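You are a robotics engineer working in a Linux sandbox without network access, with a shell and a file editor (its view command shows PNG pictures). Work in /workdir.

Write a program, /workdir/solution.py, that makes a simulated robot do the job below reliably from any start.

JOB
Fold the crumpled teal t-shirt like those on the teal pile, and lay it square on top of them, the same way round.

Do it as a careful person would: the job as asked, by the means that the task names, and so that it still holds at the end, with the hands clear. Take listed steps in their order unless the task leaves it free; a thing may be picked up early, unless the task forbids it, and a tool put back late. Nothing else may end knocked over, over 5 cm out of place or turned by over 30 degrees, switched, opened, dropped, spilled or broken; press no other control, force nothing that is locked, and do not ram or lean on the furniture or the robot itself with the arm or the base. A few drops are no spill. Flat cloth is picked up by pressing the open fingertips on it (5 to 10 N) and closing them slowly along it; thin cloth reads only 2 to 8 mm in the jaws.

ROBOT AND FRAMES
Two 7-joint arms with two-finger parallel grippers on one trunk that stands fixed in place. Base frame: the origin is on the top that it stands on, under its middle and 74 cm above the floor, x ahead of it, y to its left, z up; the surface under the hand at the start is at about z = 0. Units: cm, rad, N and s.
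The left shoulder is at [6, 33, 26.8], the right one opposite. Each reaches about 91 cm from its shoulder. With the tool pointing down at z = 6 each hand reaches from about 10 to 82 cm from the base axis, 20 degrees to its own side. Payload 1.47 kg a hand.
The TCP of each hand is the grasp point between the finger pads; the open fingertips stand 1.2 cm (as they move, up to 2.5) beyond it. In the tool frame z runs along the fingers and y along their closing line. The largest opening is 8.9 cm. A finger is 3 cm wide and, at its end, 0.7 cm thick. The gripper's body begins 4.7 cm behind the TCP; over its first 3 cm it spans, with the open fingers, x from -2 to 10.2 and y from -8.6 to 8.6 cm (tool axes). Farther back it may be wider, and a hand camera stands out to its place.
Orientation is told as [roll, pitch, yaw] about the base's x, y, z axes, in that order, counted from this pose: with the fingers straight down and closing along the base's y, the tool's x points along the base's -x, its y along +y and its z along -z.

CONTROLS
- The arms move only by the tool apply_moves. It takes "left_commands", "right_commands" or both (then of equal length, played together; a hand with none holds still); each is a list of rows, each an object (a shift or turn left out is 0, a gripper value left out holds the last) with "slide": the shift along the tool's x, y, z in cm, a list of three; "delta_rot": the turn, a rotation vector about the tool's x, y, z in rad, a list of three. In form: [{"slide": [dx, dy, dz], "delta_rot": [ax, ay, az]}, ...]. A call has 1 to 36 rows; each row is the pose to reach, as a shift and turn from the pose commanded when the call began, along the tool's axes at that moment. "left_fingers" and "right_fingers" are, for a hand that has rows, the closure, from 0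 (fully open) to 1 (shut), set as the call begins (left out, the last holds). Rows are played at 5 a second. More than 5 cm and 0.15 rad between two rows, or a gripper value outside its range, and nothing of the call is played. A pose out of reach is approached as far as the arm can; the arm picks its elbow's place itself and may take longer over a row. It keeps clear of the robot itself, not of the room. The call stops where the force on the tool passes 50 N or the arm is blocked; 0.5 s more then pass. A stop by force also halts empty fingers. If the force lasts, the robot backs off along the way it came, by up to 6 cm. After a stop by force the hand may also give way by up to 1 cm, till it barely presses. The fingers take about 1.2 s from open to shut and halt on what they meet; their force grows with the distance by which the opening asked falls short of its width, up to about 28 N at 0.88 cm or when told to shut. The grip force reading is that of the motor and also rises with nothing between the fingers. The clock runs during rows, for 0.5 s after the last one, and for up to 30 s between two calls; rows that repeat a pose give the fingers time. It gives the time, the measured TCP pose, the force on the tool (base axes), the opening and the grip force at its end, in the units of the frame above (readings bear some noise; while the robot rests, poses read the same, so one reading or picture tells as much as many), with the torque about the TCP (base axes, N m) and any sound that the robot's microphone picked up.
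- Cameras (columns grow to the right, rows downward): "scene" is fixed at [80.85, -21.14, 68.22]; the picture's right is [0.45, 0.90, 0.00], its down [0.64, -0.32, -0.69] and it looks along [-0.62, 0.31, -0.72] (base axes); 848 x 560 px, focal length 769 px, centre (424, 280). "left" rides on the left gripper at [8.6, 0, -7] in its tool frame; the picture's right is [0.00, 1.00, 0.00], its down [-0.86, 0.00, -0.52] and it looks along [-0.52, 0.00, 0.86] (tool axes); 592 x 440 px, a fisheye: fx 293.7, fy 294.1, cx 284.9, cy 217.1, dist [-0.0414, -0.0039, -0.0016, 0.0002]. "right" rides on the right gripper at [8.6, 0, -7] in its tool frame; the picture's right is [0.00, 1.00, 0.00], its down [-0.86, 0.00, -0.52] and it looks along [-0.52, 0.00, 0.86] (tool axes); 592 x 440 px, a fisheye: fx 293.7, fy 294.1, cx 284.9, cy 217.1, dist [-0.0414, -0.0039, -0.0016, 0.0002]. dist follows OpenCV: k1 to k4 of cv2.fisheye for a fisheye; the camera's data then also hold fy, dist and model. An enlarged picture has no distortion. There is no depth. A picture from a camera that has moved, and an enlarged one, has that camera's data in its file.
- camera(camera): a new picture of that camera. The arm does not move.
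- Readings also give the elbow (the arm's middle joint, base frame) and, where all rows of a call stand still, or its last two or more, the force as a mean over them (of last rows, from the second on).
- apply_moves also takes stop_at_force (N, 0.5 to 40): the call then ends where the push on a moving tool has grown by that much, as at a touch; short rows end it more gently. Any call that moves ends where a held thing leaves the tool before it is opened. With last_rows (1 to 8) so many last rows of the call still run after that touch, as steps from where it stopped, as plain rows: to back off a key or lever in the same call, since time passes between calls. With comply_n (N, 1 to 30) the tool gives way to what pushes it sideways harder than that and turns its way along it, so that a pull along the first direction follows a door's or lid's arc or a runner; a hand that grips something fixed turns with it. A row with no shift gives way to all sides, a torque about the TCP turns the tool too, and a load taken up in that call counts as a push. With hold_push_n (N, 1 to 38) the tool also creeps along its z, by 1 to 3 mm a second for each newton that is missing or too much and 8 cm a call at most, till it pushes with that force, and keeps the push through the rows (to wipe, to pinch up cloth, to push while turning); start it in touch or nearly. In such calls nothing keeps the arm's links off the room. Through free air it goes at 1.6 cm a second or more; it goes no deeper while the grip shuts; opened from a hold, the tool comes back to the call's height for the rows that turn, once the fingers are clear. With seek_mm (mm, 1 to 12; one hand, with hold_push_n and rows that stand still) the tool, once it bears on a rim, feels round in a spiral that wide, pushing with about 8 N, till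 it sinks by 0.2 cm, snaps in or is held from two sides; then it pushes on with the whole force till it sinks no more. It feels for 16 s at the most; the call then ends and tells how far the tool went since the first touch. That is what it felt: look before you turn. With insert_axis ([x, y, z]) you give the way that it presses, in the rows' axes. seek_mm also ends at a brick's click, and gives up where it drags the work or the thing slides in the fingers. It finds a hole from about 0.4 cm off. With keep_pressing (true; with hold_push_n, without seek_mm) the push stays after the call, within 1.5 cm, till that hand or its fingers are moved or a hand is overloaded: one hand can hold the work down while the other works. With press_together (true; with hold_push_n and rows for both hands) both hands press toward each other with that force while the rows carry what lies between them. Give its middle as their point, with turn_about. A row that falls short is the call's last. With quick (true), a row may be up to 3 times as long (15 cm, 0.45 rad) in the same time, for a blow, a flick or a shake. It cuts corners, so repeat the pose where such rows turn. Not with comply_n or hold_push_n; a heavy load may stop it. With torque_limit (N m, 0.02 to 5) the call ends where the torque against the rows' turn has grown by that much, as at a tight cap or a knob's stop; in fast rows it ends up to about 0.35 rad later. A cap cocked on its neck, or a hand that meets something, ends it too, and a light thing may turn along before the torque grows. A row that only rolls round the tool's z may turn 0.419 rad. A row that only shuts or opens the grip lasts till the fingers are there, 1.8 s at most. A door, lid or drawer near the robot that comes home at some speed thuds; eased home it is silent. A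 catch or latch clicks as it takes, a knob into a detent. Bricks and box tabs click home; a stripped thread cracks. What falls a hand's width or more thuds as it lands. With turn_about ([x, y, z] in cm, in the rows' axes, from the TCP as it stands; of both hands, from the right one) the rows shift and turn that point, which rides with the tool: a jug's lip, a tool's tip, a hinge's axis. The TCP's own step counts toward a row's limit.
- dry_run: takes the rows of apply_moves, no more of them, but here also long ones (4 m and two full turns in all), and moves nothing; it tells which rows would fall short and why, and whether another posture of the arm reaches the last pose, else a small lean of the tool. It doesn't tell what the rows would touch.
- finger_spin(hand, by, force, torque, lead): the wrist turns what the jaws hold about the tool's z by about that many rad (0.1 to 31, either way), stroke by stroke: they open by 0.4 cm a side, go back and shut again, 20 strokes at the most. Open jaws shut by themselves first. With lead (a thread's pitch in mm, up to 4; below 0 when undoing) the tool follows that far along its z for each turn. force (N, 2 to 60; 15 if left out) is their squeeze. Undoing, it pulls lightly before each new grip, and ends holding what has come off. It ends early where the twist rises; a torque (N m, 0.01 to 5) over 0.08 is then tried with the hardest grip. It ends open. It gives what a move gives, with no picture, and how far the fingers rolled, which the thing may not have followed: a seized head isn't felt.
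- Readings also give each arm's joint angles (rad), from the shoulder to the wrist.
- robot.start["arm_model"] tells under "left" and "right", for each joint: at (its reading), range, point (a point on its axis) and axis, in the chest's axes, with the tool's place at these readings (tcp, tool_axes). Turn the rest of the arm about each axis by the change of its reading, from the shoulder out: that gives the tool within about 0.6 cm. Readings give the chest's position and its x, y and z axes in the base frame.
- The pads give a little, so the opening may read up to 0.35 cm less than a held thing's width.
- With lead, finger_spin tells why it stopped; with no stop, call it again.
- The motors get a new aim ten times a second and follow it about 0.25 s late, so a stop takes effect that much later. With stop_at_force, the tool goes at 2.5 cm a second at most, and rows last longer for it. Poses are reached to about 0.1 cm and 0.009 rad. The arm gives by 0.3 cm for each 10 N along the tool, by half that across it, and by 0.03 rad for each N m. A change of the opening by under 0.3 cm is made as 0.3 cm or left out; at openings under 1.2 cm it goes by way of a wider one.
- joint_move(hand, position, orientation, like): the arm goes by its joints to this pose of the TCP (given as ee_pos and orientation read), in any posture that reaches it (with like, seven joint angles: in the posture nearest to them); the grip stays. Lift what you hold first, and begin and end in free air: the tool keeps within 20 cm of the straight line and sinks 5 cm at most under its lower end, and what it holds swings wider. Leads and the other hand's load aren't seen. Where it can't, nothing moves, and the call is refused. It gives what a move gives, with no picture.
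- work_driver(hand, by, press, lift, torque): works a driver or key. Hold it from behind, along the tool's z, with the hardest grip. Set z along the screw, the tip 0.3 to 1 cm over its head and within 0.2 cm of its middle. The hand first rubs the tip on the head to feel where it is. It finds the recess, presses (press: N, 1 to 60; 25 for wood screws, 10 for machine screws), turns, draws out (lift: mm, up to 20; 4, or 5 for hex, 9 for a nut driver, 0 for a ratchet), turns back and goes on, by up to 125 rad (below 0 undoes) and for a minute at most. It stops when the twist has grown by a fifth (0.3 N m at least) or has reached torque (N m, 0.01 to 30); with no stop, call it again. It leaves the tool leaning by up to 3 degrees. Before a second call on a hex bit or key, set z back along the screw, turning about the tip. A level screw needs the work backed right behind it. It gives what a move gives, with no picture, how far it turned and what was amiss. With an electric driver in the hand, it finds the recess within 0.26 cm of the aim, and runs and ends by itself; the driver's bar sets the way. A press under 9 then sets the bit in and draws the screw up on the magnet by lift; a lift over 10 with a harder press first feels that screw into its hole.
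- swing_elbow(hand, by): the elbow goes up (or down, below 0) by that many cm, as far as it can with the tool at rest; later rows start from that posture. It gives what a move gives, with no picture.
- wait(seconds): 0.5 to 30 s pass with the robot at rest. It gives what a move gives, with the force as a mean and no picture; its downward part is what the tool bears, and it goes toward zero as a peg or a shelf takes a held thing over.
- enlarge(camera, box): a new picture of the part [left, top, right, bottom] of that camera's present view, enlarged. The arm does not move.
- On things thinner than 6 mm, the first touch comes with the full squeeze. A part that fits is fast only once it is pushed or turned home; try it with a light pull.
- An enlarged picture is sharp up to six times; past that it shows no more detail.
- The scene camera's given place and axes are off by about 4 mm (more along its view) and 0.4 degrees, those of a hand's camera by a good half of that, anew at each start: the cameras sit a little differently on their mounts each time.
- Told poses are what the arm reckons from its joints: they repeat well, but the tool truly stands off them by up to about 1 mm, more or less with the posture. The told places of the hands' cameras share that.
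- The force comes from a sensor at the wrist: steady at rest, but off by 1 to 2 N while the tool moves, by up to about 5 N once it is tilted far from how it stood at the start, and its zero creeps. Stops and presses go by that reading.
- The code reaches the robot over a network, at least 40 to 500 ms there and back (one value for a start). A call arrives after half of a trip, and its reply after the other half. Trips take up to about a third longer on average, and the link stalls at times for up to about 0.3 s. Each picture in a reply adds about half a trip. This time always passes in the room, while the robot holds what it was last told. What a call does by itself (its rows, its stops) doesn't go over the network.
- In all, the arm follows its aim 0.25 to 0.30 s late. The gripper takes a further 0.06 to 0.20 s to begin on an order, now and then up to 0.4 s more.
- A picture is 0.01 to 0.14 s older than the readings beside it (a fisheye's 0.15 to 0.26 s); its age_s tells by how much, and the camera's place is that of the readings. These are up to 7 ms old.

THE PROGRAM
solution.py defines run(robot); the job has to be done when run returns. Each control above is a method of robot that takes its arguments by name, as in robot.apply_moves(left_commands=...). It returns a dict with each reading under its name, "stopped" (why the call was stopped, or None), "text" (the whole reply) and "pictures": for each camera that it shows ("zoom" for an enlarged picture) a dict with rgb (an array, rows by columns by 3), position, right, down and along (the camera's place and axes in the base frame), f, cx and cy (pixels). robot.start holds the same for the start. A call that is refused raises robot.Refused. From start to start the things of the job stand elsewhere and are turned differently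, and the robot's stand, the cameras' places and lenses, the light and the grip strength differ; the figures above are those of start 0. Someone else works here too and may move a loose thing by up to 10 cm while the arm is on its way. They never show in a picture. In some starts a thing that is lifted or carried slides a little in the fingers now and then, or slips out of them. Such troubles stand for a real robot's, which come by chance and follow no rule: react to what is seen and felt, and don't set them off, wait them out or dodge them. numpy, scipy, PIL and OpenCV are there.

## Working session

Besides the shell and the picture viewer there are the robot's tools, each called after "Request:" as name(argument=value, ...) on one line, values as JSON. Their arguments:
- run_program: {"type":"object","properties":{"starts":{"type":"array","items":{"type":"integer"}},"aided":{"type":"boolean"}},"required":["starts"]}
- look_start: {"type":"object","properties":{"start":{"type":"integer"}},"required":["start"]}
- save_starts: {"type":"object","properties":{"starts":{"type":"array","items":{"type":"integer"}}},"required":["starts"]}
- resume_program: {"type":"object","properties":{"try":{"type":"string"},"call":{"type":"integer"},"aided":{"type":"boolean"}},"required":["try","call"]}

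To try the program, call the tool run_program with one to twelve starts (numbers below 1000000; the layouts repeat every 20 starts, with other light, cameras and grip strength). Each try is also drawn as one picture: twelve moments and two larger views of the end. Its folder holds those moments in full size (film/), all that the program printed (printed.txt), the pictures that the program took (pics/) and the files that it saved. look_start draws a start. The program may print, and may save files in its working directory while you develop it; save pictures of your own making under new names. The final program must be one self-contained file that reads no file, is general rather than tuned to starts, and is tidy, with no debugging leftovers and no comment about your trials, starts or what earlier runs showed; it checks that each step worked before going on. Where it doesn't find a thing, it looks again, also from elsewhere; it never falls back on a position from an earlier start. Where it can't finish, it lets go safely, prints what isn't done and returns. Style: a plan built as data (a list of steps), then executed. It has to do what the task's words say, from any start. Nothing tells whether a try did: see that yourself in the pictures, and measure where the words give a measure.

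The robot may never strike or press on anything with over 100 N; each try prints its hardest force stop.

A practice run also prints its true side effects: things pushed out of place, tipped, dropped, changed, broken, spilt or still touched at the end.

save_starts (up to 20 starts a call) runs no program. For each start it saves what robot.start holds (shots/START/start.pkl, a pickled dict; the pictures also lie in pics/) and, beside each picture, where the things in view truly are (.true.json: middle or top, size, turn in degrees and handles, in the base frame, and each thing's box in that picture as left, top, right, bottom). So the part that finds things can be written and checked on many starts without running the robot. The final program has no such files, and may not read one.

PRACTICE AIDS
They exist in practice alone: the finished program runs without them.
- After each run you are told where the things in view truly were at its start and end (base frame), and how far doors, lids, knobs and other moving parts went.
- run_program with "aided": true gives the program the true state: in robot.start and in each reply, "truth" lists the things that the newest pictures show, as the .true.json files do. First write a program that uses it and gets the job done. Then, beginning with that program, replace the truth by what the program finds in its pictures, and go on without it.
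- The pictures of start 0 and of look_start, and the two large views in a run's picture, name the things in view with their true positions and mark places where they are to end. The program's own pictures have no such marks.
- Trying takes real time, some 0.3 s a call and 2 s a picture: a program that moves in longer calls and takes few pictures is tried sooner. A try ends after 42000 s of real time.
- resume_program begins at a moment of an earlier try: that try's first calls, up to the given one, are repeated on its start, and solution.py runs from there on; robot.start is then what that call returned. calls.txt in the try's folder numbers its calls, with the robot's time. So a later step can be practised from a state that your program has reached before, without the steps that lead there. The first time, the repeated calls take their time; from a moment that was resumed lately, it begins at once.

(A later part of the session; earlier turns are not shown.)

```bash
cd /workdir; cat src/f_job.py
```

```text
# ------------------------------------------------------------------ the job
SEARCH = [((45, 34), (45, -14)), ((65, 35), (60, -10)),       # pairs of places that the two hands look at
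          ((30, 55), (30, -45)), ((55, 60), (55, -45))]
SHIRT_LENGTH = 67
SIDE_LENGTH = 54.3                             # from a cuff to the hem corner below it, held taut
COLLAR_DOWN = [(60, 0.23), (50, 0.23), (38, 0.23), (24, 0.23)]    # the stations of the first descent
HEM_DOWN = [(23, 0.08), (22, -0.08), (14, -0.04), (2.5, 0)]
FAR_CREASE = 16.2                              # across the bench
HALF_GRIP = 11.7                               # from the packet's middle line to each hand
HEM_SHORT = {"left": 8.0, "right": 7.5}        # from the folded-up hem to each shoulder seam
LET_GO = 25.5                                  # from the pile's fold to where the hands leave the packet
LABEL_AT = -0.8                                # from the pile's middle to where the print belongs


class Job:
    """What is known of the pile and the shirt."""

    def __init__(self, robot):
        self.arms = Arms(robot)
        self.attempt = 0                       # at the present stage
        self.pile = None
        self.height = None                     # of the pile, as felt
        self.bench = None                      # the frame of the place where the folding is done
        self.blob = None                       # the shirt as last seen, and its shape at each stage:
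        self.heap = self.flat = self.packet = None
        self.twist = None                      # of the hand that holds the cuff
        self.ends = None                       # where on the bench the hands lay the shirt down
        self.crease = None                     # of the far side at the shoulder, across the bench
        self.width = None                      # between the creases

    def see_pile(self, pile, height=None):
        """Measure the pile from two places above it; look from other sides if it isn't wholly in view."""
        pics = []
        for swing in (0, 0.8, -0.5):
            frame = Frame(pile.frame.origin, turn(UP * swing)[:2, :2] @ pile.frame.u * np.sign(pile.frame.u[0]))
            pics += [self.arms.look({"left": frame.place(a, 4)}, frame)[0] for a in (-5, 5)]
            top = height or np.median(relief(pics, frame.origin, 7, 1.5)[1])
            view = TopView(pics, top - 0.5)
            blob = view.nearest_with_print(frame.origin)
            if blob:
                pile = Pile.of(blob, top)
                pile.label, pile.pics = view.label(pile.frame.origin, (self.pile or pile).frame.u), pics
                if blob.whole:
                    save_pics("pile%03d" % self.arms.robot.n, pics)  # dev
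                    return pile
        raise Trouble("the pile could not be measured")

    def see_shirt(self, middle, half):
        """Look down on both ends of the shirt; look further afield if it isn't wholly in view."""
        frame, pics = self.bench, []
        for attempt in range(len(SEARCH) + 2):
            apart = (half + 5 * (attempt % 3)) * frame.v
            pics += self.arms.look({hand: middle + SIDE[hand] * apart for hand in HANDS}, frame)
            blobs = TopView(pics, 0.6).blobs(self.pile)
            if blobs and blobs[0].whole:
                self.blob = blobs[0]
                save_pics("look%03d" % self.arms.robot.n, pics)  # dev
                return self.blob
            middle = blobs[0].middle if blobs else np.mean(SEARCH[attempt % len(SEARCH)], 0)
        raise Trouble("the shirt was not found")

    def see_flat(self):
        middle = self.flat.frame.place(-15, -33) if self.flat else self.bench.place(-2, -33)
        self.flat = Flat(self.see_shirt(middle, 23), self.bench)
        tell(self.flat)  # dev
        return self.flat


# ------------------------------------------------------------------ finding things
def find_things(job):
    """Find the pile and the heap; the pile is the squarer one, and shows its whole print."""
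    pics = []
    for hand in HANDS:
        job.arms.unwind(hand)
    for spots in SEARCH:
        pics += job.arms.look(dict(zip(HANDS, np.array(spots, float))), BASE)
        blobs = sorted(TopView(pics, 2).blobs(), key=lambda blob: -blob.print_area * blob.fill)
        if len(blobs) > 1 and blobs[0].print_area > 40:
            job.pile = job.see_pile(Pile.of(blobs[0], 2))
            job.blob = max(blobs[1:], key=lambda blob: blob.area)
            return
    raise Trouble("the pile and the shirt were not both found")


def choose_bench(job):
    """The folding is done in front of the robot, with the shirt's collar beside the pile."""
    pile = job.pile
    a, b = pile.frame.local(BASE.origin)
    job.bench = Frame(pile.frame.place(min(a + 43.5, pile.length / 2 - 12), min(b + 27.5, -pile.width / 2 - 5.5)),
                      pile.frame.u)
    print("pile", pile.frame, pile.length, pile.width, pile.top, "bench", job.bench)  # dev
    if job.bench.place(0, -SHIRT_LENGTH)[0] < 25:
        raise Trouble("there is no room to spread the shirt between the pile and the robot")


def feel_pile(job):
    frame = job.pile.frame
    job.height = job.arms.feel("left", xyz(frame.place(-8, 0), job.pile.top + 1.8), frame.axes("left"))
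    print("felt", job.height)  # dev


# ------------------------------------------------------------------ from the heap to a spread shirt
def take_cuff(job):
    """Find the sleeve's edge on top of the heap from three close-ups, pinch it and draw it aside."""
    arms, bench = job.arms, job.bench
    heap = job.heap = Heap(job.see_shirt(job.blob.middle, 12))
    pics = []
    for a, b in ((5, 0), (0, 2), (-5, 0)):
        spots = {"left": heap.cuff + a * bench.u + b * bench.v}
        arms.hover(spots if pics else {**spots, "right": heap.hem - 30 * bench.v}, bench, 26)
        pics.append(arms.close_up("left", xyz(heap.cuff, 5), 9))
    if not job.blob.still_in(arms.picture("left")):
        raise Trouble("the shirt has been moved")
    crest, uphill, height = sleeve_crest(pics, heap.cuff)
    print("cuff", heap.cuff, crest, height, "hem", heap.hem)  # dev
    axes = closing_along("left", unit(uphill + 1.7 * heap.inward))
    return [Pinch({"left": (crest + 0.3 * uphill, axes)}, 4.0, height - 0.7,
                  deeper=0.5, thinnest=0.13, thickest=0.38, shirt=job.blob),
            Move({"left": [tips_at("left", xyz(crest, height + 6), axes),
                           tips_at("left", xyz(crest - 16 * bench.u + 4 * bench.v, 17.5), axes)]})]


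def take_hem(job):
    return [Pinch({"right": (job.heap.hem, closing_along("right", job.heap.inward))}, 4.4, 0.3)]


def holding_up(hand, bench, a, b, height, twist=0):
    """The pose of a hand that holds the shirt up; high up it leans toward the other one."""
    axes = lean(turn(UP * twist) @ bench.axes(hand), -SIDE[hand] * bench.v, np.clip((height - 35) / 45, 0, 0.7))
    return tips_at(hand, xyz(bench.place(a, b), height), axes)


def spreading(job):
    """The hands' ways that lift the cuff till the collar swings free, and only then spread the side."""
    stations = {"left": [(-6, -12, 62, job.twist), (-6, -6, 62, job.twist), (-10, 7, 61, job.twist)],
                "right": [(6, -28, 20), (-6, -42, 35), (-10, -45.5, 68)]}
    return {hand: [holding_up(hand, job.bench, *station) for station in stations[hand]] for hand in HANDS}


def hang(job):
    arms, bench, job.twist = job.arms, job.bench, -1.3
    first = {"left": xyz(bench.place(-8, -12), 32), "right": xyz(arms.tips("right")[:2] - 4 * bench.v, 8)}
    ways = {hand: [tips_at(hand, first[hand], arms.pose(hand)[1])] + way for hand, way in spreading(job).items()}
    return [Move(ways, rest=2), Tauten(0.55)]


def check_hang(job):
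    print("span", job.arms.span())  # dev
    if abs(job.arms.span() - SIDE_LENGTH) > 7:
        raise Trouble("the shirt does not hang by one side")


def hang_again(job):
    """After a bad lay-out, lift the shirt once more with the cuff twisted further."""
    if not job.attempt:
        return []
    job.twist = -1.7
    first = {"left": (0, -10, 38), "right": (4, -50, 18)}
    return [Move({hand: [holding_up(hand, job.bench, *first[hand])] + way for hand, way in spreading(job).items()}, rest=2)]


def descent(bench, ends, stations, nearest, twist=0):
    """Ways that roll the hanging shirt out on the table till the hands are at their ends.

    Each station is the left hand's height and a skew. With a skew, the collar's end comes down
    first and hangs in under its hand. The left hand's twist holds the shoulder open till it lies.
    """
    ways = {hand: [] for hand in HANDS}
    for left, skew in stations:
        way = np.array([np.cos(skew), -np.sin(skew)])
        heights = left, max(left + (ends["right"] - ends["left"]) @ way, 2.5)
        twists = twist * np.interp(left, [14, 24], [0, 1]), 0
        for hand, height, limit, turned in zip(HANDS, heights, nearest, twists):
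            a, b = ends[hand] - 1.05 * height * way
            ways[hand].append(holding_up(hand, bench, max(a, limit), b, height, turned))
    return ways


def side_at_far_edge(span):
    """Where on the bench the cuff and the hem corner lie, so far apart, when the shirt is spread."""
    return {"left": np.array([32.3, -10.8]), "right": np.array([24.3, -10.8 - np.sqrt(span ** 2 - 8 ** 2)])}


def lay_out(job):
    """Lay the shirt down away from the robot, with a pull that keeps the hem flat, and raise the side that is held."""
    bench, job.ends = job.bench, side_at_far_edge(SIDE_LENGTH + 1.4)
    nearest = bench.local(BASE.origin)[0] + np.array([23, 16])
    collar = descent(bench, side_at_far_edge(SIDE_LENGTH - 0.5), COLLAR_DOWN, nearest, job.twist)
    hem = descent(bench, job.ends, HEM_DOWN, nearest, job.twist)
    return [Move({hand: collar[hand][:1] for hand in HANDS}, rest=2),
            Move({hand: collar[hand][1:] + hem[hand] for hand in HANDS}),
            Move({hand: way[:4] for hand, way in over_far_side(job, FAR_CREASE, 0).items()}, step=3, rest=1)]


def over_far_side(job, crease, tilt):
    """The hands' arcs over the far side's crease, which lies so far across the bench at the shoulder."""
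    bench, creases = job.bench, {"left": crease, "right": FAR_CREASE}
    return {hand: arc(hand, bench.place(a, b), bench.place(2 * creases[hand] - a, b), bench.axes(hand), tilt, (2, 2))
            for hand, (a, b) in job.ends.items()}


def find_crease(job):
    """Place the far side's crease by the collar's near tip, and check that its far tip lies open."""
    pics = [job.arms.picture("left")]
    save_pics("mid%03d" % job.arms.robot.n, pics)  # dev
    view = TopView(pics, 0.6, shut=True)
    places = job.bench.local(view.xy)
    view.teal &= (((-16, -15) < places) & (places < (13, 10))).all(-1)
    blobs = view.blobs(job.pile)
    if not blobs:
        raise Trouble("the collar does not show")
    outline = job.bench.local(blobs[0].outline)
    near, far = topmost(outline, -16, -2), topmost(outline, 3, 10)
    job.crease = np.clip(21.9 + near @ (0.7, 0.5), 12, 18.5)
    print("collar at", near, far, job.crease)  # dev
    if near[1] - far[1] > 2.5:
        raise Flaw("a shoulder lies folded over")


# ------------------------------------------------------------------ from the spread shirt to a strip
def fold_far_side(job):
    ways = over_far_side(job, job.crease, 0.35)
    return [Move({hand: way[4:] for hand, way in ways.items()}, step=3), Release()]


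def see_spread(job):
    job.flat = None
    job.see_flat()


def take_far_side(job):
    """Pinch the far side's crease at both ends and lift the shirt by it; curls fall out as it hangs."""
    flat, frame = job.flat, job.flat.frame
    hem, shoulder = flat.ends(-2)
    along = {"left": shoulder - 2, "right": max(hem + (7 if job.attempt else 3), flat.ends(-13)[0] + 1)}
    spots = {hand: (frame.place(-1.2, b), lean(frame.axes(hand), -frame.u, 0.15)) for hand, b in along.items()}
    job.ends = {"left": np.array([13, along["left"] - flat.top]),
                "right": np.array([13, along["right"] - flat.top + 1.5])}
    return [Pinch(spots, 4.4, 0.0, thinnest=0.3, inward=-frame.u, shirt=flat.blob),
            Move(descent(job.bench, job.ends, [(10, 0), (33, 0), (40, 0)], (-21, -21)), rest=4),
            Tauten(0.55, step=0.5)]


def lay_again(job):
    bench, ends = job.bench, job.ends
    ends["right"] = ends["left"] - (0, job.arms.span() - 0.5)
    down = descent(bench, ends, [(38, 0), (32, 0), (22, 0), (12, 0)], (-21, -21))
    for hand in HANDS:
        down[hand].append(tips_at(hand, xyz(bench.place(*ends[hand]), 1.5), lean(bench.axes(hand), -bench.u, 0.5)))
    return [Move(down), Release()]


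def check_face_down(job):
    see_spread(job)
    flat = job.flat
    if not 56 < flat.length < 74 or flat.blob.print_area > 10 or np.ptp(flat.sides(flat.top - 35)) < 32:
        raise Trouble("the shirt does not lie spread out face down")


def check_laid(job):
    check_face_down(job)
    if job.flat.top - np.median([job.flat.ends(a)[0] for a in range(-30, -2)]) < SHIRT_LENGTH - 0.6:
        raise Flaw("the hem is curled")


def fold_near_side(job):
    """Pinch the near shoulder and hem corner, and fold that side over so that the collar is in the middle."""
    flat, frame = job.flat, job.flat.frame
    collar, corner = flat.collar(), flat.sides(flat.end + 4)[0]
    job.width = np.clip(-2 * collar, job.pile.width - 1, job.pile.width + 0.7)
    places = {"left": (collar - 21, flat.ends(collar - 21)[1] - 2.5),
              "right": (corner + 1.2, flat.ends(corner + 2)[0] + 2.8 + 2 * job.attempt)}
    creases = {"left": -job.width - 1.2, "right": -job.width + 0.8}
    print("near", places, "width", job.width)  # dev
    spots, over = {}, {}
    for hand, (a, b) in places.items():
        axes, taut = frame.axes(hand), b + 0.7 * SIDE[hand]
        spots[hand] = frame.place(a, b), lean(axes, frame.u, 0.1)
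        over[hand] = arc(hand, frame.place(a, taut), frame.place(2 * creases[hand] - a, taut), axes, 0.4, (0.8, 1.5), 0.7)
    return [Pinch(spots, 4.4, 0.1, shirt=flat.blob), Move(over, step=2.5), Release()]


def check_strip(job):
    flat = job.see_flat()
    if abs(np.ptp(flat.sides(flat.end + 10)) - job.width) > 6:
        raise Trouble("the sides are not folded in")


def fold_sleeve(job):
    """Turn in what the near sleeve sticks out beyond the side."""
    flat, frame = job.flat, job.flat.frame
    cuff = flat.sticking_out(-job.width)
    print("cuff", cuff, "side", -job.width)  # dev
    if cuff is None:
        return []
    start, end, axes = frame.place(*cuff), frame.place(flat.collar() + 3.5, flat.top - 17), frame.axes("left")
    return [Pinch({"left": (start, lean(axes, frame.u, 0.1))}, 4.0, 0.1, shirt=flat.blob),
            Move({"left": arc("left", start, end, axes, 0.4, (1, 2.5), 0.6)}, step=3),
            Release(("left",))]


def check_sleeve(job):
    check_strip(job)
    flat = job.flat
    if flat.sticking_out(min(-job.width, flat.sides(flat.top - 35)[0]) - 0.5) is not None:
        raise Flaw("a sleeve sticks out")


# ------------------------------------------------------------------ from the strip to a packet
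def astride(hand, forward, tilt):
    """Tool axes for holding an edge that lies square to a level direction, leaning that way."""
    return lean(upright(heading(forward) + np.pi / 2 + (0.2 if hand == "right" else 0)), forward, tilt)


def bring_hem_nearer(job):
    """Make a pleat across the strip, so that the left hand reaches the hem; folding that up pulls it out again."""
    flat, frame = job.flat, job.flat.frame
    carry, at_hem = 9, astride("left", frame.v, 0.1)
    while carry < 24 and strain("left", xyz(frame.place(2 - job.width, flat.end + carry - 1), TIPS), at_hem) > ARM:
        carry += 1
    print("carry", carry); job.carry = carry  # dev
    spots, above, over, b = {}, {}, {}, flat.end + min(19, 26 - carry / 2)
    for hand, side in zip(HANDS, flat.sides(b)):
        start, axes = frame.place(side + 1.2 * SIDE[hand], b), frame.axes(hand)
        spots[hand] = start, lean(axes, SIDE[hand] * frame.u, 0.1)
        above[hand] = tips_at(hand, xyz(start + SIDE[hand] * (4 * frame.v - 2 * frame.u), 18), axes)
        over[hand] = arc(hand, start, start + carry * frame.v, axes, 0, (1, 2.5))
    return [Approach(above, 4.4), Pinch(spots, 4.4, 0.0, shirt=flat.blob), Move(over, step=3), Release()]


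def see_pile_again(job):
    job.pile = job.see_pile(job.pile, job.height - 0.2)


def hem_places(flat):
    """Where each hand lays the hem: so near the shoulder seam that its open fingers span both."""
    centre = np.mean([flat.sides(flat.top - b) for b in (9, 14, 19)])
    across = {hand: centre - SIDE[hand] * HALF_GRIP for hand in HANDS}
    return {hand: flat.frame.place(a, flat.ends(a + SIDE[hand])[1] - HEM_SHORT[hand]) for hand, a in across.items()}


def fold_up_hem(job):
    """Pinch the strip's hem corners and carry them to just short of its shoulders."""
    flat, frame = job.flat, job.flat.frame
    spots, over = {}, {}
    for (hand, end), side in zip(hem_places(flat).items(), flat.sides(flat.end + 4)):
        a, axes = side + 2 * SIDE[hand], astride(hand, frame.v, 0)
        start = frame.place(a, flat.ends(a)[0] + 0.4)
        spots[hand] = start, lean(axes, frame.v, 0.1)
        swing = arc(hand, start, end, axes, 0.65 if hand == "left" else 0.1, (1, 4), 30 / np.linalg.norm(end - start))
        over[hand] = swing[:-1] + [tips_at(hand, xyz(end, z), axes) for z in (3.5, 1.3)]
    above = {"left": tips_at("left", xyz(spots["left"][0] + 35 * frame.v, 22), frame.axes("left")),
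             "right": tips_at("right", xyz(spots["right"][0], 22), frame.axes("right"))}
    return [Unwind("left", REACHING_ACROSS), Unwind("right"), Approach(above, 4.4),
            Pinch(spots, 3.6, 0.0, thinnest=0.13, inward=0.5 * frame.v, shirt=flat.blob),
            Move(over, step=3.5, rest=1)]


def gather_shoulders(job):
    v = job.flat.frame.v
    return [Gather({hand: (place, astride(hand, v, 0)) for hand, place in hem_places(job.flat).items()}, v)]


# ------------------------------------------------------------------ onto the pile
def lift_packet(job):
    """Lift the packet and turn it to hang face forward over the pile."""
    u, v = job.pile.frame.u, job.flat.frame.v
    middle, above = sum(hem_places(job.flat).values()) / 2, job.pile.frame.place(0, -3)
    stations = [(middle - 2 * v, 10, v, 0),    # the place between the hands, its height, the way they face, their lean
                (middle - 8 * v, 24, v, 0),
                (middle - 10 * v + 3 * u, 35, unit(3 * v + u), 0),
                ((middle + above) / 2 + 2 * u, 37, unit(v + 3 * u), 0),
                (above, 37, u, 0.2)]
    return [Move({hand: [tips_at(hand, xyz(centre + side * HALF_GRIP * left_of(forward), z), astride(hand, forward, tilt))
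                         for centre, z, forward, tilt in stations] for hand, side in SIDE.items()}, rest=3)]


def over_pile(job, path):
    """The hands' ways through (distance short of the pile's fold, height above its top, forward lean).

    Where the right hand falls short, the left one leads by a little.
    """
    frame = Frame(job.pile.frame.place(job.pile.length / 2, 0), job.pile.frame.u)
    ways = {hand: [] for hand in HANDS}
    for short, height, tilt in path:
        lag, z = 0, job.height - 0.2 + height
        axes = {hand: astride(hand, frame.u, tilt) for hand in HANDS}
        while lag < 30 and not reaches("right", xyz(frame.place(-short - lag, -HALF_GRIP), z), axes["right"]):
            lag += 0.25
        for hand, behind in zip(HANDS, (max(lag - 2.5, 0), lag)):
            ways[hand].append(tips_at(hand, xyz(frame.place(-short - behind, SIDE[hand] * HALF_GRIP), z), axes[hand]))
    return ways


def lay_down_packet(job):
    """Swing the packet's fold out over the pile's far end, and draw it back as it is laid down."""
    u, throw = job.pile.frame.u, [(9.5, 0), (0, 0), (0, 4.5), (0, 9)]
    swing = {hand: [(tcp - xyz(short * u, sink + 2.2 * axes[2, 2]), axes) for short, sink in throw]
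             for hand, [(tcp, axes)] in over_pile(job, [(-1, 30, 0.4)]).items()}
    down = [(LET_GO - 17, 16.5, 0.3), (LET_GO - 10, 11, 0.3), (LET_GO - 4, 6.5, 0.35), (LET_GO, 3, 0.35)]
    return [Move({hand: way[:1] for hand, way in swing.items()}, rest=8),
            Move({hand: way[1:] for hand, way in swing.items()}, step=4.8, rest=1),
            Move(over_pile(job, down), step=3)]


def tip_collar_back(job):
    """Let go, and pass the fingers low over the shoulders, to tip back a collar that has stayed on the chest."""
    frame = Frame(job.pile.frame.place(job.pile.length / 2 - LET_GO, 0), job.pile.frame.u)
    path = [(0, HALF_GRIP, 4.2, 0.2), (0, 10.5, 3.6, 0.15), (-3.9, 10.5, 3.2, 0.05), (-7.3, 10.5, 2.6, 0), (-8, 10.5, 9, 0)]
    return [Release(opening=5.5, rise=False),
            Move({hand: [tips_at(hand, xyz(frame.place(a, b * side), job.height + z), astride(hand, frame.u, tilt))
                         for a, b, z, tilt in path] for hand, side in SIDE.items()}, step=2)]


def see_packet(job):
    job.arms.move({"right": [(xyz(job.bench.place(-5, -20), 30), astride("right", job.pile.frame.u, 0))]})
    job.packet = job.see_pile(job.pile)
    tell_packet(job)  # dev


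def follow_pile(job):
    """The pile's collar still shows beyond the packet's, and tells how far the pile was dragged along."""
    frame = job.pile.frame
    dragged = -job.pile.length / 2 - frame.local(job.packet.outline_at(job.pile.top - 0.5))[:, 0].min()
    print("dragged %.1f" % dragged)  # dev
    if dragged > 0.6:
        frame.origin = frame.place(-dragged, 0)


def draw_shoulders(job):
    """Take the shoulders alone and draw them back till the print is in its place; the fold rolls up to the pile's end."""
    frame, u, label = job.pile.frame, job.pile.frame.u, job.packet.label
    clear_of_hem, slack = job.pile.length / 2 - LET_GO - 3.1, 1.1
    aside = np.clip(frame.local(label.origin)[1] / 2, -1.5, 1.5)
    spots, ways = {}, {}
    for hand, side in SIDE.items():
        level = frame.local(label.place(0, side * HALF_GRIP))[0]
        bite = min(level - 13.3, clear_of_hem)
        start = frame.place(bite, aside + side * (HALF_GRIP - 0.2))
        end = frame.place(bite - level + LABEL_AT - slack, 0.2 + side * HALF_GRIP)
        spots[hand] = start - 2.4 * u, astride(hand, u, 0.15)
        path = [(start, 4, 0.15)] + [(end + 0.022 * z ** 2 * u, z, 0.3) for z in np.linspace(18, 4, 4)]
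        ways[hand] = [tips_at(hand, xyz(place, job.height + z), astride(hand, u, tilt)) for place, z, tilt in path]
    return [Approach({hand: tips_at(hand, xyz(place, 22), axes) for hand, (place, axes) in spots.items()}, 4.8),
            Pinch(spots, 4.8, job.height + 0.42, deeper=0.13, thickest=0.48, inward=2 * u, rake=True),
            Move(ways, step=2),
            Release(opening=5.5)]


def check_square(job):
    see_packet(job)
    frame, label = job.pile.frame, job.packet.label
    if (abs(frame.local(label.origin) - (LABEL_AT, 0)) > 2).any() or abs(label.u @ frame.v) > 0.12:
        raise Flaw("the shirt does not lie square on the pile")


# ------------------------------------------------------------------ the plan
@dataclass
class Stage:
    """A part of the job. Its functions look, check, or return the steps that the arms take next."""
    name: str
    parts: list
    look_again: object = None                  # before a new attempt that follows a mishap
    attempts: int = 3

    def do(self, job):
        for job.attempt in range(self.attempts):
            try:
                for part in self.parts:
                    print("==", part.__name__)  # dev
                    for step in part(job) or []:
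                        step.do(job.arms)
                return
            except Flaw as flaw:
                print(f"{self.name}: {flaw}")
            except Trouble as trouble:
                if job.attempt == self.attempts - 1:
                    raise
                print(f"{self.name}: {trouble}")
                job.arms.put_back()
                if self.look_again:
                    self.look_again(job)


PLAN = [
    Stage("find the pile and the shirt", [find_things]),
    Stage("choose a place to fold", [choose_bench, feel_pile], attempts=1),
    Stage("hang the shirt up by one side", [take_cuff, take_hem, hang, check_hang]),
    Stage("lay it out face down", [hang_again, lay_out, find_crease]),
    Stage("fold the far side in", [fold_far_side, see_spread], attempts=1),
    Stage("hang it smooth", [take_far_side, lay_again, check_laid], see_spread, attempts=2),
    Stage("fold the near side in", [fold_near_side, check_strip], check_face_down),
    Stage("turn the sleeve in", [fold_sleeve, check_sleeve], check_strip),
    Stage("bring the hem within reach", [bring_hem_nearer, check_strip], check_strip),
    Stage("fold the hem up", [see_pile_again, fold_up_hem], check_strip),
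    Stage("lay the shirt on the pile",
          [gather_shoulders, lift_packet, lay_down_packet, tip_collar_back, see_packet, follow_pile], attempts=1),
    Stage("draw it square", [draw_shoulders, check_square], see_packet, attempts=2),
]


def run(robot):
    job = Job(robot)
    for done, stage in enumerate(PLAN):
        try:
            stage.do(job)
        except (Trouble, robot.Refused) as trouble:
            print(f"Gave up: {trouble}. Not done: " + "; ".join(stage.name for stage in PLAN[done:]) + ".")
            job.arms.withdraw()
            return
    print("end ")  # dev
```

```bash
cd /workdir; cat src/c_arms.py; cat src/b_poses.py
```

```text
# ------------------------------------------------------------------ arms
class Arms:
    """The robot's controls in terms of base-frame poses, with a watch on what the hands hold."""

    def __init__(self, robot):
        self.robot = robot
        self.state = robot.start
        self.holding = set()
        self.trail = []                        # both hands' poses since the cloth was taken

    def pose(self, hand):
        angles = self.state[hand + "_orientation"]
        return np.array(self.state[hand + "_ee_pos"], float), Rotation.from_euler("xyz", angles).as_matrix() @ DOWN

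    def tips(self, hand):
        tcp, axes = self.pose(hand)
        return tcp + TIPS * axes[:, 2]

    def span(self):
        return np.linalg.norm(self.tips("left") - self.tips("right"))

    def has_cloth(self, hand):
        return self.state[hand + "_gripper_width"] > 0.02

    def play(self, rows, opening=None, **call):
        """One call of apply_moves; rows maps hands to lists of poses."""
        poses = [rows.get(hand) or [self.pose(hand)] * max(map(len, rows.values())) for hand in HANDS]
        gap_now = hand_gap(*map(self.pose, HANDS))
        if min(map(hand_gap, *poses)) < min(0.5, gap_now - 0.1):
            raise Trouble("the hands would meet")
        for hand, way in rows.items():
            tcp, axes = self.pose(hand)
            call[hand + "_commands"] = [{"slide": (axes.T @ (p - tcp)).tolist(),
                                         "delta_rot": Rotation.from_matrix(axes.T @ r).as_rotvec().tolist()} for p, r in way]
            if opening is not None:
                call[hand + "_fingers"] = 1 - opening / WIDEST
        self.trail = self.trail + [tuple(map(self.pose, HANDS))] if self.holding else []
        self.state = self.robot.apply_moves(**call)
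        if self.holding and not self.state["stopped"]:
            self.trail += list(zip(*poses))[1::2]
        lost = {hand for hand in self.holding if not self.has_cloth(hand)}
        self.holding -= lost
        if lost:
            raise Trouble("the cloth slipped out of the " + " and ".join(sorted(lost)) + " hand")
        if self.state["stopped"]:
            raise Trouble("a move was stopped: " + str(self.state["stopped"]))

    def move(self, ways, opening=None, step=4.5, rest=0):
        """Take the hands through their lists of poses; a row that falls short is passed over."""
        misses = 0
        while True:
            rows = rows_through({hand: self.pose(hand) for hand in ways}, ways, step)
            rows = {hand: way + way[-1:] * rest for hand, way in rows.items()}
            count = len(next(iter(rows.values())))
            self.play({hand: way[:36] for hand, way in rows.items()}, opening)
            done = min(count, 36)
            if "out of reach" in self.state["text"]:
                misses += 1
                off = np.max([[np.linalg.norm(p - self.pose(hand)[0]) for p, _ in way[:36]]
                              for hand, way in rows.items()], 0)
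                done = len(off) - np.argmin(off[::-1])
                if off.min() > 3 or misses > 5:
                    raise OutOfReach("a pose is out of reach")
            if done >= count - rest:
                return
            ways = {hand: way[done:count - rest] for hand, way in rows.items()}
            opening, step = None, step + 0.1

    def grip(self, hands, opening, rows):
        self.play({hand: [self.pose(hand)] * rows for hand in hands}, opening)

    def put_back(self):
        """Carry what is still held back the way it came, let go, and raise the hands."""
        held, self.holding = self.holding, set()
        if held and self.trail:
            self.move(dict(zip(HANDS, zip(*self.trail[::-1]))))
        Release(opening=5).do(self)

    def withdraw(self):
        """End with empty hands clear of the work, as far as the arms still can."""
        with suppress(Trouble, self.robot.Refused):
            self.put_back()
        for step in (Release(opening=WIDEST, rise=False), Unwind("left"), Unwind("right")):
            with suppress(Trouble, self.robot.Refused):
                step.do(self)

    def unwind(self, hand, posture=None, onward=()):
        """Raise an empty hand and take it by its joints to an easy posture, and on, if the other arm leaves room."""
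        tcp, axes = self.pose(hand)
        way = tcp[:2] - SHOULDER[hand][:2]
        place = SHOULDER[hand][:2] + unit(way) * np.clip(np.linalg.norm(way), 35, 55)
        with suppress(Trouble):
            if tcp[2] < 24:
                self.move({hand: [(xyz(tcp, 26), axes)]})
        with suppress(self.robot.Refused):
            for tcp, axes in [(xyz(place, 32), BASE.axes(hand)), *onward]:
                self.state = self.robot.joint_move(hand=hand, position=tcp.tolist(), like=posture or EASY_POSTURE[hand],
                                                   orientation=Rotation.from_matrix(axes @ DOWN).as_euler("xyz").tolist())

    def approach(self, poses, opening=None):
        """Take empty hands to poses in free air; an arm that winds up on the way goes there again by its joints."""
        ways = {hand: [pose] for hand, pose in poses.items()}
        with suppress(OutOfReach):
            self.move(ways, opening, rest=1)
        stuck = [hand for hand in poses if (np.abs(self.state[hand + "_joint angles"][::2]) > WOUND_UP).any()]
        for hand in stuck:
            self.unwind(hand, onward=[(xyz(poses[hand][0], max(poses[hand][0][2], 20)), poses[hand][1])])
        if any(np.linalg.norm(tcp - self.pose(hand)[0]) > 0.5 for hand, (tcp, _) in poses.items()):
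            self.move(ways, rest=1)

    def awkward(self, hand):
        joints = self.state[hand + "_joint angles"]
        return abs(joints[1]) > 1.2 or abs(joints[2]) > 1.2 or abs(joints[4]) > 1.6 or not 0 < joints[5] < 2.6

    def feel(self, hand, point, axes):
        """The height of what lies a little below a point."""
        self.move({hand: [tips_at(hand, point + rise * UP, axes) for rise in (8, 0)]}, 0)
        self.play({hand: [self.pose(hand)] * 20}, hold_push_n=4)
        height = self.tips(hand)[2] + 0.1
        self.move({hand: [tips_at(hand, point + 15 * UP, axes)]})
        return height

    def picture(self, hand):
        return self.robot.camera(camera=hand)["pictures"][hand]

    def close_up(self, hand, point, half):
        """An enlarged picture of what lies within `half` of a point."""
        whole = self.picture(hand)
        u, v = project(whole, point)
        size = half * whole["f"] / np.linalg.norm(point - whole["position"])
        box = np.clip([u - size, v - size, u + size, v + size], 0, whole["rgb"].shape[1::-1] * 2)
        return self.robot.enlarge(camera=hand, box=box.astype(int).tolist())["pictures"]["zoom"]

    def hover(self, spots, frame, height=38):
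        """Hold the open hands' cameras over places on the table, as near as they reach."""
        poses = {}
        for hand, spot in spots.items():
            if self.awkward(hand):
                self.unwind(hand)
            axes = lean(frame.axes(hand), -SIDE[hand] * frame.v, 0.35)
            tcp = xyz(spot - (axes @ CAMERA)[:2], height)
            while strain(hand, tcp, axes) > ARM - 1:
                tcp = tcp - xyz(unit((tcp - SHOULDER[hand])[:2]), 0)
            poses[hand] = tcp, axes
        self.approach(poses, WIDEST)

    def look(self, spots, frame):
        self.hover(spots, frame)
        return [self.picture(hand) for hand in spots]


# ------------------------------------------------------------------ steps
@dataclass
class Move:
    """Take the hands through lists of poses."""
    ways: dict
    step: float = 4.5                          # the longest row
    rest: int = 0                              # rows at the last pose

    def do(self, arms):
        arms.move(self.ways, step=self.step, rest=self.rest)


@dataclass
class Unwind:
    """Take an empty hand by its joints to an easy posture."""
    hand: str
    posture: list = None

    def do(self, arms):
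        arms.unwind(self.hand, self.posture)


@dataclass
class Approach:
    """Take the empty hands to poses in free air."""
    poses: dict
    opening: float

    def do(self, arms):
        arms.approach(self.poses, self.opening)


@dataclass
class Pinch:
    """Come down on the cloth and shut the fingers, again if they catch too little or too much."""
    spots: dict                                # hand: (place, tool axes)
    opening: float
    floor: float = 0.05                        # the height of the lowest fingertip
    deeper: float = 0.15
    thinnest: float = 0.0
    thickest: float = 2.0
    inward: tuple = (0, 0)                     # the way to more cloth
    rake: bool = False                         # the finger on that side stays in place
    shirt: object = None                       # as it was seen; it must still lie there

    def do(self, arms):
        floor, back, further = dict.fromkeys(self.spots, self.floor), dict.fromkeys(self.spots, 0), 0
        for attempt in range(4):
            opening = self.opening + 2 * further
            poses = {hand: pinch_pose(hand, xy + np.multiply(self.inward, further - back[hand]), axes, opening, floor[hand])
                     for hand, (xy, axes) in self.spots.items() if hand not in arms.holding}
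            if attempt:
                arms.grip(poses, 4, 1)
            arms.approach({hand: (tcp + 5 * UP, axes) for hand, (tcp, axes) in poses.items()}, opening)
            if self.shirt and not all(self.shirt.still_in(arms.picture(hand)) for hand in poses):
                raise Trouble("the shirt has been moved")
            arms.play({hand: [(tcp + rise * UP, axes) for rise in (2.5, 0)] for hand, (tcp, axes) in poses.items()},
                      stop_at_force=20)
            rise = max(0, tips_beyond(4.4) - tips_beyond(opening))
            closing = np.minimum(np.arange(1, opening * 0.67 + 3) / (opening * 0.67), 1)
            shift = xyz(unit(self.inward), 0) * opening / 2 if self.rake else 0
            arms.play({hand: [(tcp + rise * min(1, 2 * part) * UP + part * shift, axes) for part in closing]
                       for hand, (tcp, axes) in poses.items()}, 0)
            weak = [hand for hand in poses if arms.has_cloth(hand) and arms.state[hand + "_grip_force"] < 15]
            if weak:
                arms.grip(weak, 0, 3)
            for hand in poses:
                width = arms.state[hand + "_gripper_width"]
                if not arms.has_cloth(hand):
                    floor[hand] -= self.deeper
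                elif self.thinnest < width < self.thickest or attempt == 3:
                    arms.holding.add(hand)
                elif width >= self.thickest:
                    floor[hand] += 0 if self.rake else 0.7 * self.deeper
                    back[hand] += 0.9
            if arms.holding >= set(self.spots):
                return
            further = min(further + (1 if self.thinnest else 0.25), 2)
        raise Trouble("the fingers did not catch the cloth")


@dataclass
class Gather:
    """Add the cloth that lies ahead to what the hands hold: one finger pins, the other reaches out and draws in."""
    pins: dict                                 # hand: (place, tool axes)
    ahead: np.ndarray
    thickness: float = 0.9                     # of the cloth under the pinning finger

    def poses(self, openings, slope, floor):
        """The hands' poses that keep the pinning finger in place at these openings.

        When they are wide open, the lower finger is at the floor, and the pinning one is the higher by the slope.
        """
        ways = {hand: [] for hand in self.pins}
        for hand, (place, axes) in self.pins.items():
            axes = lean(axes, -self.ahead, slope / WIDEST)
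            tcp, axes = pinch_pose(hand, place + self.ahead * WIDEST / 2, axes, WIDEST, floor)
            for opening in openings:
                back, longer = (WIDEST - max(opening, 0.9)) / 2, tips_beyond(opening) - tips_beyond(WIDEST)
                ways[hand].append((tcp - xyz(back * self.ahead, 0) - longer * axes[:, 2], axes))
        return ways

    def do(self, arms):
        held = {hand: arms.state[hand + "_gripper_width"] for hand in self.pins}
        closing = WIDEST - np.minimum(np.arange(1.5, WIDEST + 4.5, 1.5), WIDEST)
        for floor in (0, -0.15, -0.3):
            arms.holding.clear()
            for opening in np.linspace(0, WIDEST, 5)[1:]:
                arms.move(self.poses([opening], -1.6, self.thickness), opening)
            down = self.poses([WIDEST], self.thickness, floor)
            arms.play(rows_through({hand: arms.pose(hand) for hand in HANDS}, down, 1), stop_at_force=20)
            arms.move(self.poses(closing, self.thickness, floor), 0)
            arms.grip(HANDS, 0, 3)
            if all(arms.state[hand + "_gripper_width"] > width + 0.1 for hand, width in held.items()):
                arms.holding.update(self.pins)
                return
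        raise Trouble("the shoulders were not caught")


@dataclass
class Tauten:
    """Draw the hands apart till the pull of the cloth between them has grown by so much."""
    pull: float
    step: float = 1                            # of each hand
    most: int = 8

    def do(self, arms):
        line = unit(xyz(arms.pose("left")[0] - arms.pose("right")[0], 0))
        pulls = []
        for _ in range(self.most):
            pulls.append(np.subtract(arms.state["right_ft_force"], arms.state["left_ft_force"]) @ line / 2)
            if pulls[-1] - min(pulls) > self.pull:
                return
            arms.move({hand: [(arms.pose(hand)[0] + SIDE[hand] * self.step * line, arms.pose(hand)[1])] for hand in HANDS})


@dataclass
class Release:
    """Open the fingers a little, draw them out of the cloth and rise."""
    hands: tuple = HANDS
    opening: float = 3.1
    rise: bool = True

    def do(self, arms):
        arms.holding -= set(self.hands)
        arms.grip(self.hands, self.opening, 2 if self.opening < 4 else 4)
        poses = {hand: arms.pose(hand) for hand in self.hands}
        if self.rise:
            with suppress(OutOfReach):
                arms.move({hand: [(tcp - 4 * axes[:, 2] + rise * UP, axes) for rise in (0.5, 8)]
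                           for hand, (tcp, axes) in poses.items()})


# ------------------------------------------------------------------ poses
HANDS = ("left", "right")
SIDE = {"left": 1, "right": -1}
SHOULDER = {hand: np.array([6.0, 33.0 * side, 26.8]) for hand, side in SIDE.items()}
EASY_POSTURE = {"left": [0.5, -0.4, -0.1, 2.1, 0.2, 1.3, -1.2], "right": [0.2, -0.4, -0.2, 2.1, 0.0, 1.5, -1.5]}
REACHING_ACROSS = [-0.4, -0.3, -0.2, 2.0, 0.0, 1.4, -2.0]      # the left arm's posture for work on the right
DOWN = np.diag([-1.0, 1.0, -1.0])              # the tool's axes at zero roll, pitch and yaw
UP = np.array([0.0, 0.0, 1.0])
CAMERA = np.array([8.6, 0.0, -7.0])            # in the tool frame
WIDEST = 8.9
TIPS = 2.5                                     # shut fingertips beyond the TCP
WRIST = 24.7                                   # behind the TCP
ARM = 62.5                                     # from shoulder to wrist, nearly straight
WOUND_UP = (2.6, 2.6, 2.9, 2.9)                # of the four rolling joints
HAND_BALLS = np.array([[0, 0, 0, 3], [0, 3, -8, 4.5], [0, -3, -8, 4.5],      # the hand's shape: x, y, z, radius
                       [*CAMERA, 2.3], [0, 0, -17, 5.5]])


def unit(v):
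    return np.asarray(v, float) / np.linalg.norm(v)


def left_of(v):
    return np.array([-v[1], v[0]])


def heading(v):
    return np.arctan2(v[1], v[0])


def xyz(xy, z):
    return np.array([xy[0], xy[1], z], float)


def turn(rotvec):
    return Rotation.from_rotvec(rotvec).as_matrix()


def upright(yaw):
    return turn(UP * yaw) @ DOWN


def closing_along(hand, line):
    """Upright axes whose fingers close along a level line, in the range that the wrist likes."""
    yaw = (heading(line) - np.pi / 2) * SIDE[hand] % np.pi
    return upright(yaw * SIDE[hand])


def lean(axes, toward, angle):
    """Tip the fingers toward a level direction."""
    return turn(np.cross(unit(xyz(toward, 0)), UP) * angle) @ axes


def strain(hand, tcp, axes):
    """How far from the shoulder the wrist has to be for this pose."""
    way = tcp - WRIST * axes[:, 2] - SHOULDER[hand]
    along = way @ axes[:, 2]
    return np.hypot(along, np.linalg.norm(way - along * axes[:, 2]) - 7.6)


def tips_at(hand, point, axes, toward=None):
    """The pose with the shut fingertips at a point, leaning as far as the arm's reach demands."""
    toward = point - SHOULDER[hand] if toward is None else toward
    for angle in np.arange(0, 1.31, 0.02):
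        leaning = lean(axes, toward, angle)
        tcp = point - TIPS * leaning[:, 2]
        if strain(hand, tcp, leaning) <= ARM:
            break
    for arm, shoulder in SHOULDER.items():
        room = 25 if arm == hand else 16
        while tcp[2] < 22 and np.linalg.norm((tcp - WRIST * leaning[:, 2] - shoulder)[:2]) < room and leaning[2, 2] < -0.8:
            leaning = lean(leaning, shoulder - point, 0.02)
            tcp = point - TIPS * leaning[:, 2]
    return tcp, leaning


def reaches(hand, point, axes):
    return strain(hand, *tips_at(hand, point, axes)) <= ARM


def arc(hand, start, end, axes, tilt, z, rise=0.8):
    """Poses that swing the fingertips over a fold line; z holds the first and last height."""
    radius, way = np.linalg.norm(end - start) / 2, []
    for part in np.linspace(0, 1, 9)[1:]:
        place = start + (end - start) * (1 - np.cos(np.pi * part)) / 2
        height = np.interp(part, [0, 0.5], z) + rise * radius * np.sin(np.pi * part)
        way.append(tips_at(hand, xyz(place, height), lean(axes, start - end, tilt * part ** 0.5)))
    return way


def tips_beyond(opening):
    return np.interp(opening, [2.7, 4.0, 5.3, 7.1, WIDEST], [TIPS, 2.4, 2.25, 1.85, 1.2])


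def pinch_pose(hand, xy, axes, opening, floor):
    """The pose with the open fingertips astride a place and the lowest of them at a height."""
    sideways = left_of(axes[:2, 1])
    sideways = sideways * np.sign(sideways @ (xy - SHOULDER[hand][:2]))
    _, axes = tips_at(hand, xyz(xy, floor + 0.5), axes, sideways)
    drop = abs(axes[2, 1]) * (opening / 2 + 0.5) + abs(axes[2, 0]) * 1.2
    return xyz(xy, floor + drop) - tips_beyond(opening) * axes[:, 2], axes


def rows_through(starts, ways, step):
    """Cut each hand's way into equally many rows that are short enough to be played."""
    rows = {hand: [starts[hand]] for hand in ways}
    for goals in zip(*ways.values()):
        legs = {}
        for hand, (tcp, axes) in zip(ways, goals):
            here, now = rows[hand][-1]
            legs[hand] = here, now, tcp - here, Rotation.from_matrix(axes @ now.T).as_rotvec()
        count = max(max(np.linalg.norm(shift) / step, np.linalg.norm(spin) / 0.13) for _, _, shift, spin in legs.values())
        for part in np.linspace(0, 1, int(count) + 2)[1:]:
            for hand, (here, now, shift, spin) in legs.items():
                rows[hand].append((here + shift * part, turn(spin * part) @ now))
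    return {hand: way[1:] for hand, way in rows.items()}


def hand_gap(one, other):
    """The free space between two hands in these poses."""
    a, b = (tcp + HAND_BALLS[:, :3] @ axes.T for tcp, axes in (one, other))
    return (np.linalg.norm(a[:, None] - b, axis=2) - HAND_BALLS[:, 3] - HAND_BALLS[:, 3:]).min()


@dataclass
class Frame:
    """Level axes on the table: u across the shirt, v along it toward its collar."""
    origin: np.ndarray
    u: np.ndarray

    @property
    def v(self):
        return left_of(self.u)

    def place(self, a, b):
        return self.origin + a * self.u + b * self.v

    def local(self, xy):
        return (xy - self.origin) @ np.column_stack([self.u, self.v])

    def axes(self, hand):
        """Upright, closing along u, with the camera on the side of the other hand."""
        return upright(heading(self.u) + SIDE[hand] * np.pi / 2)


BASE = Frame(np.zeros(2), np.array([1.0, 0.0]))
```

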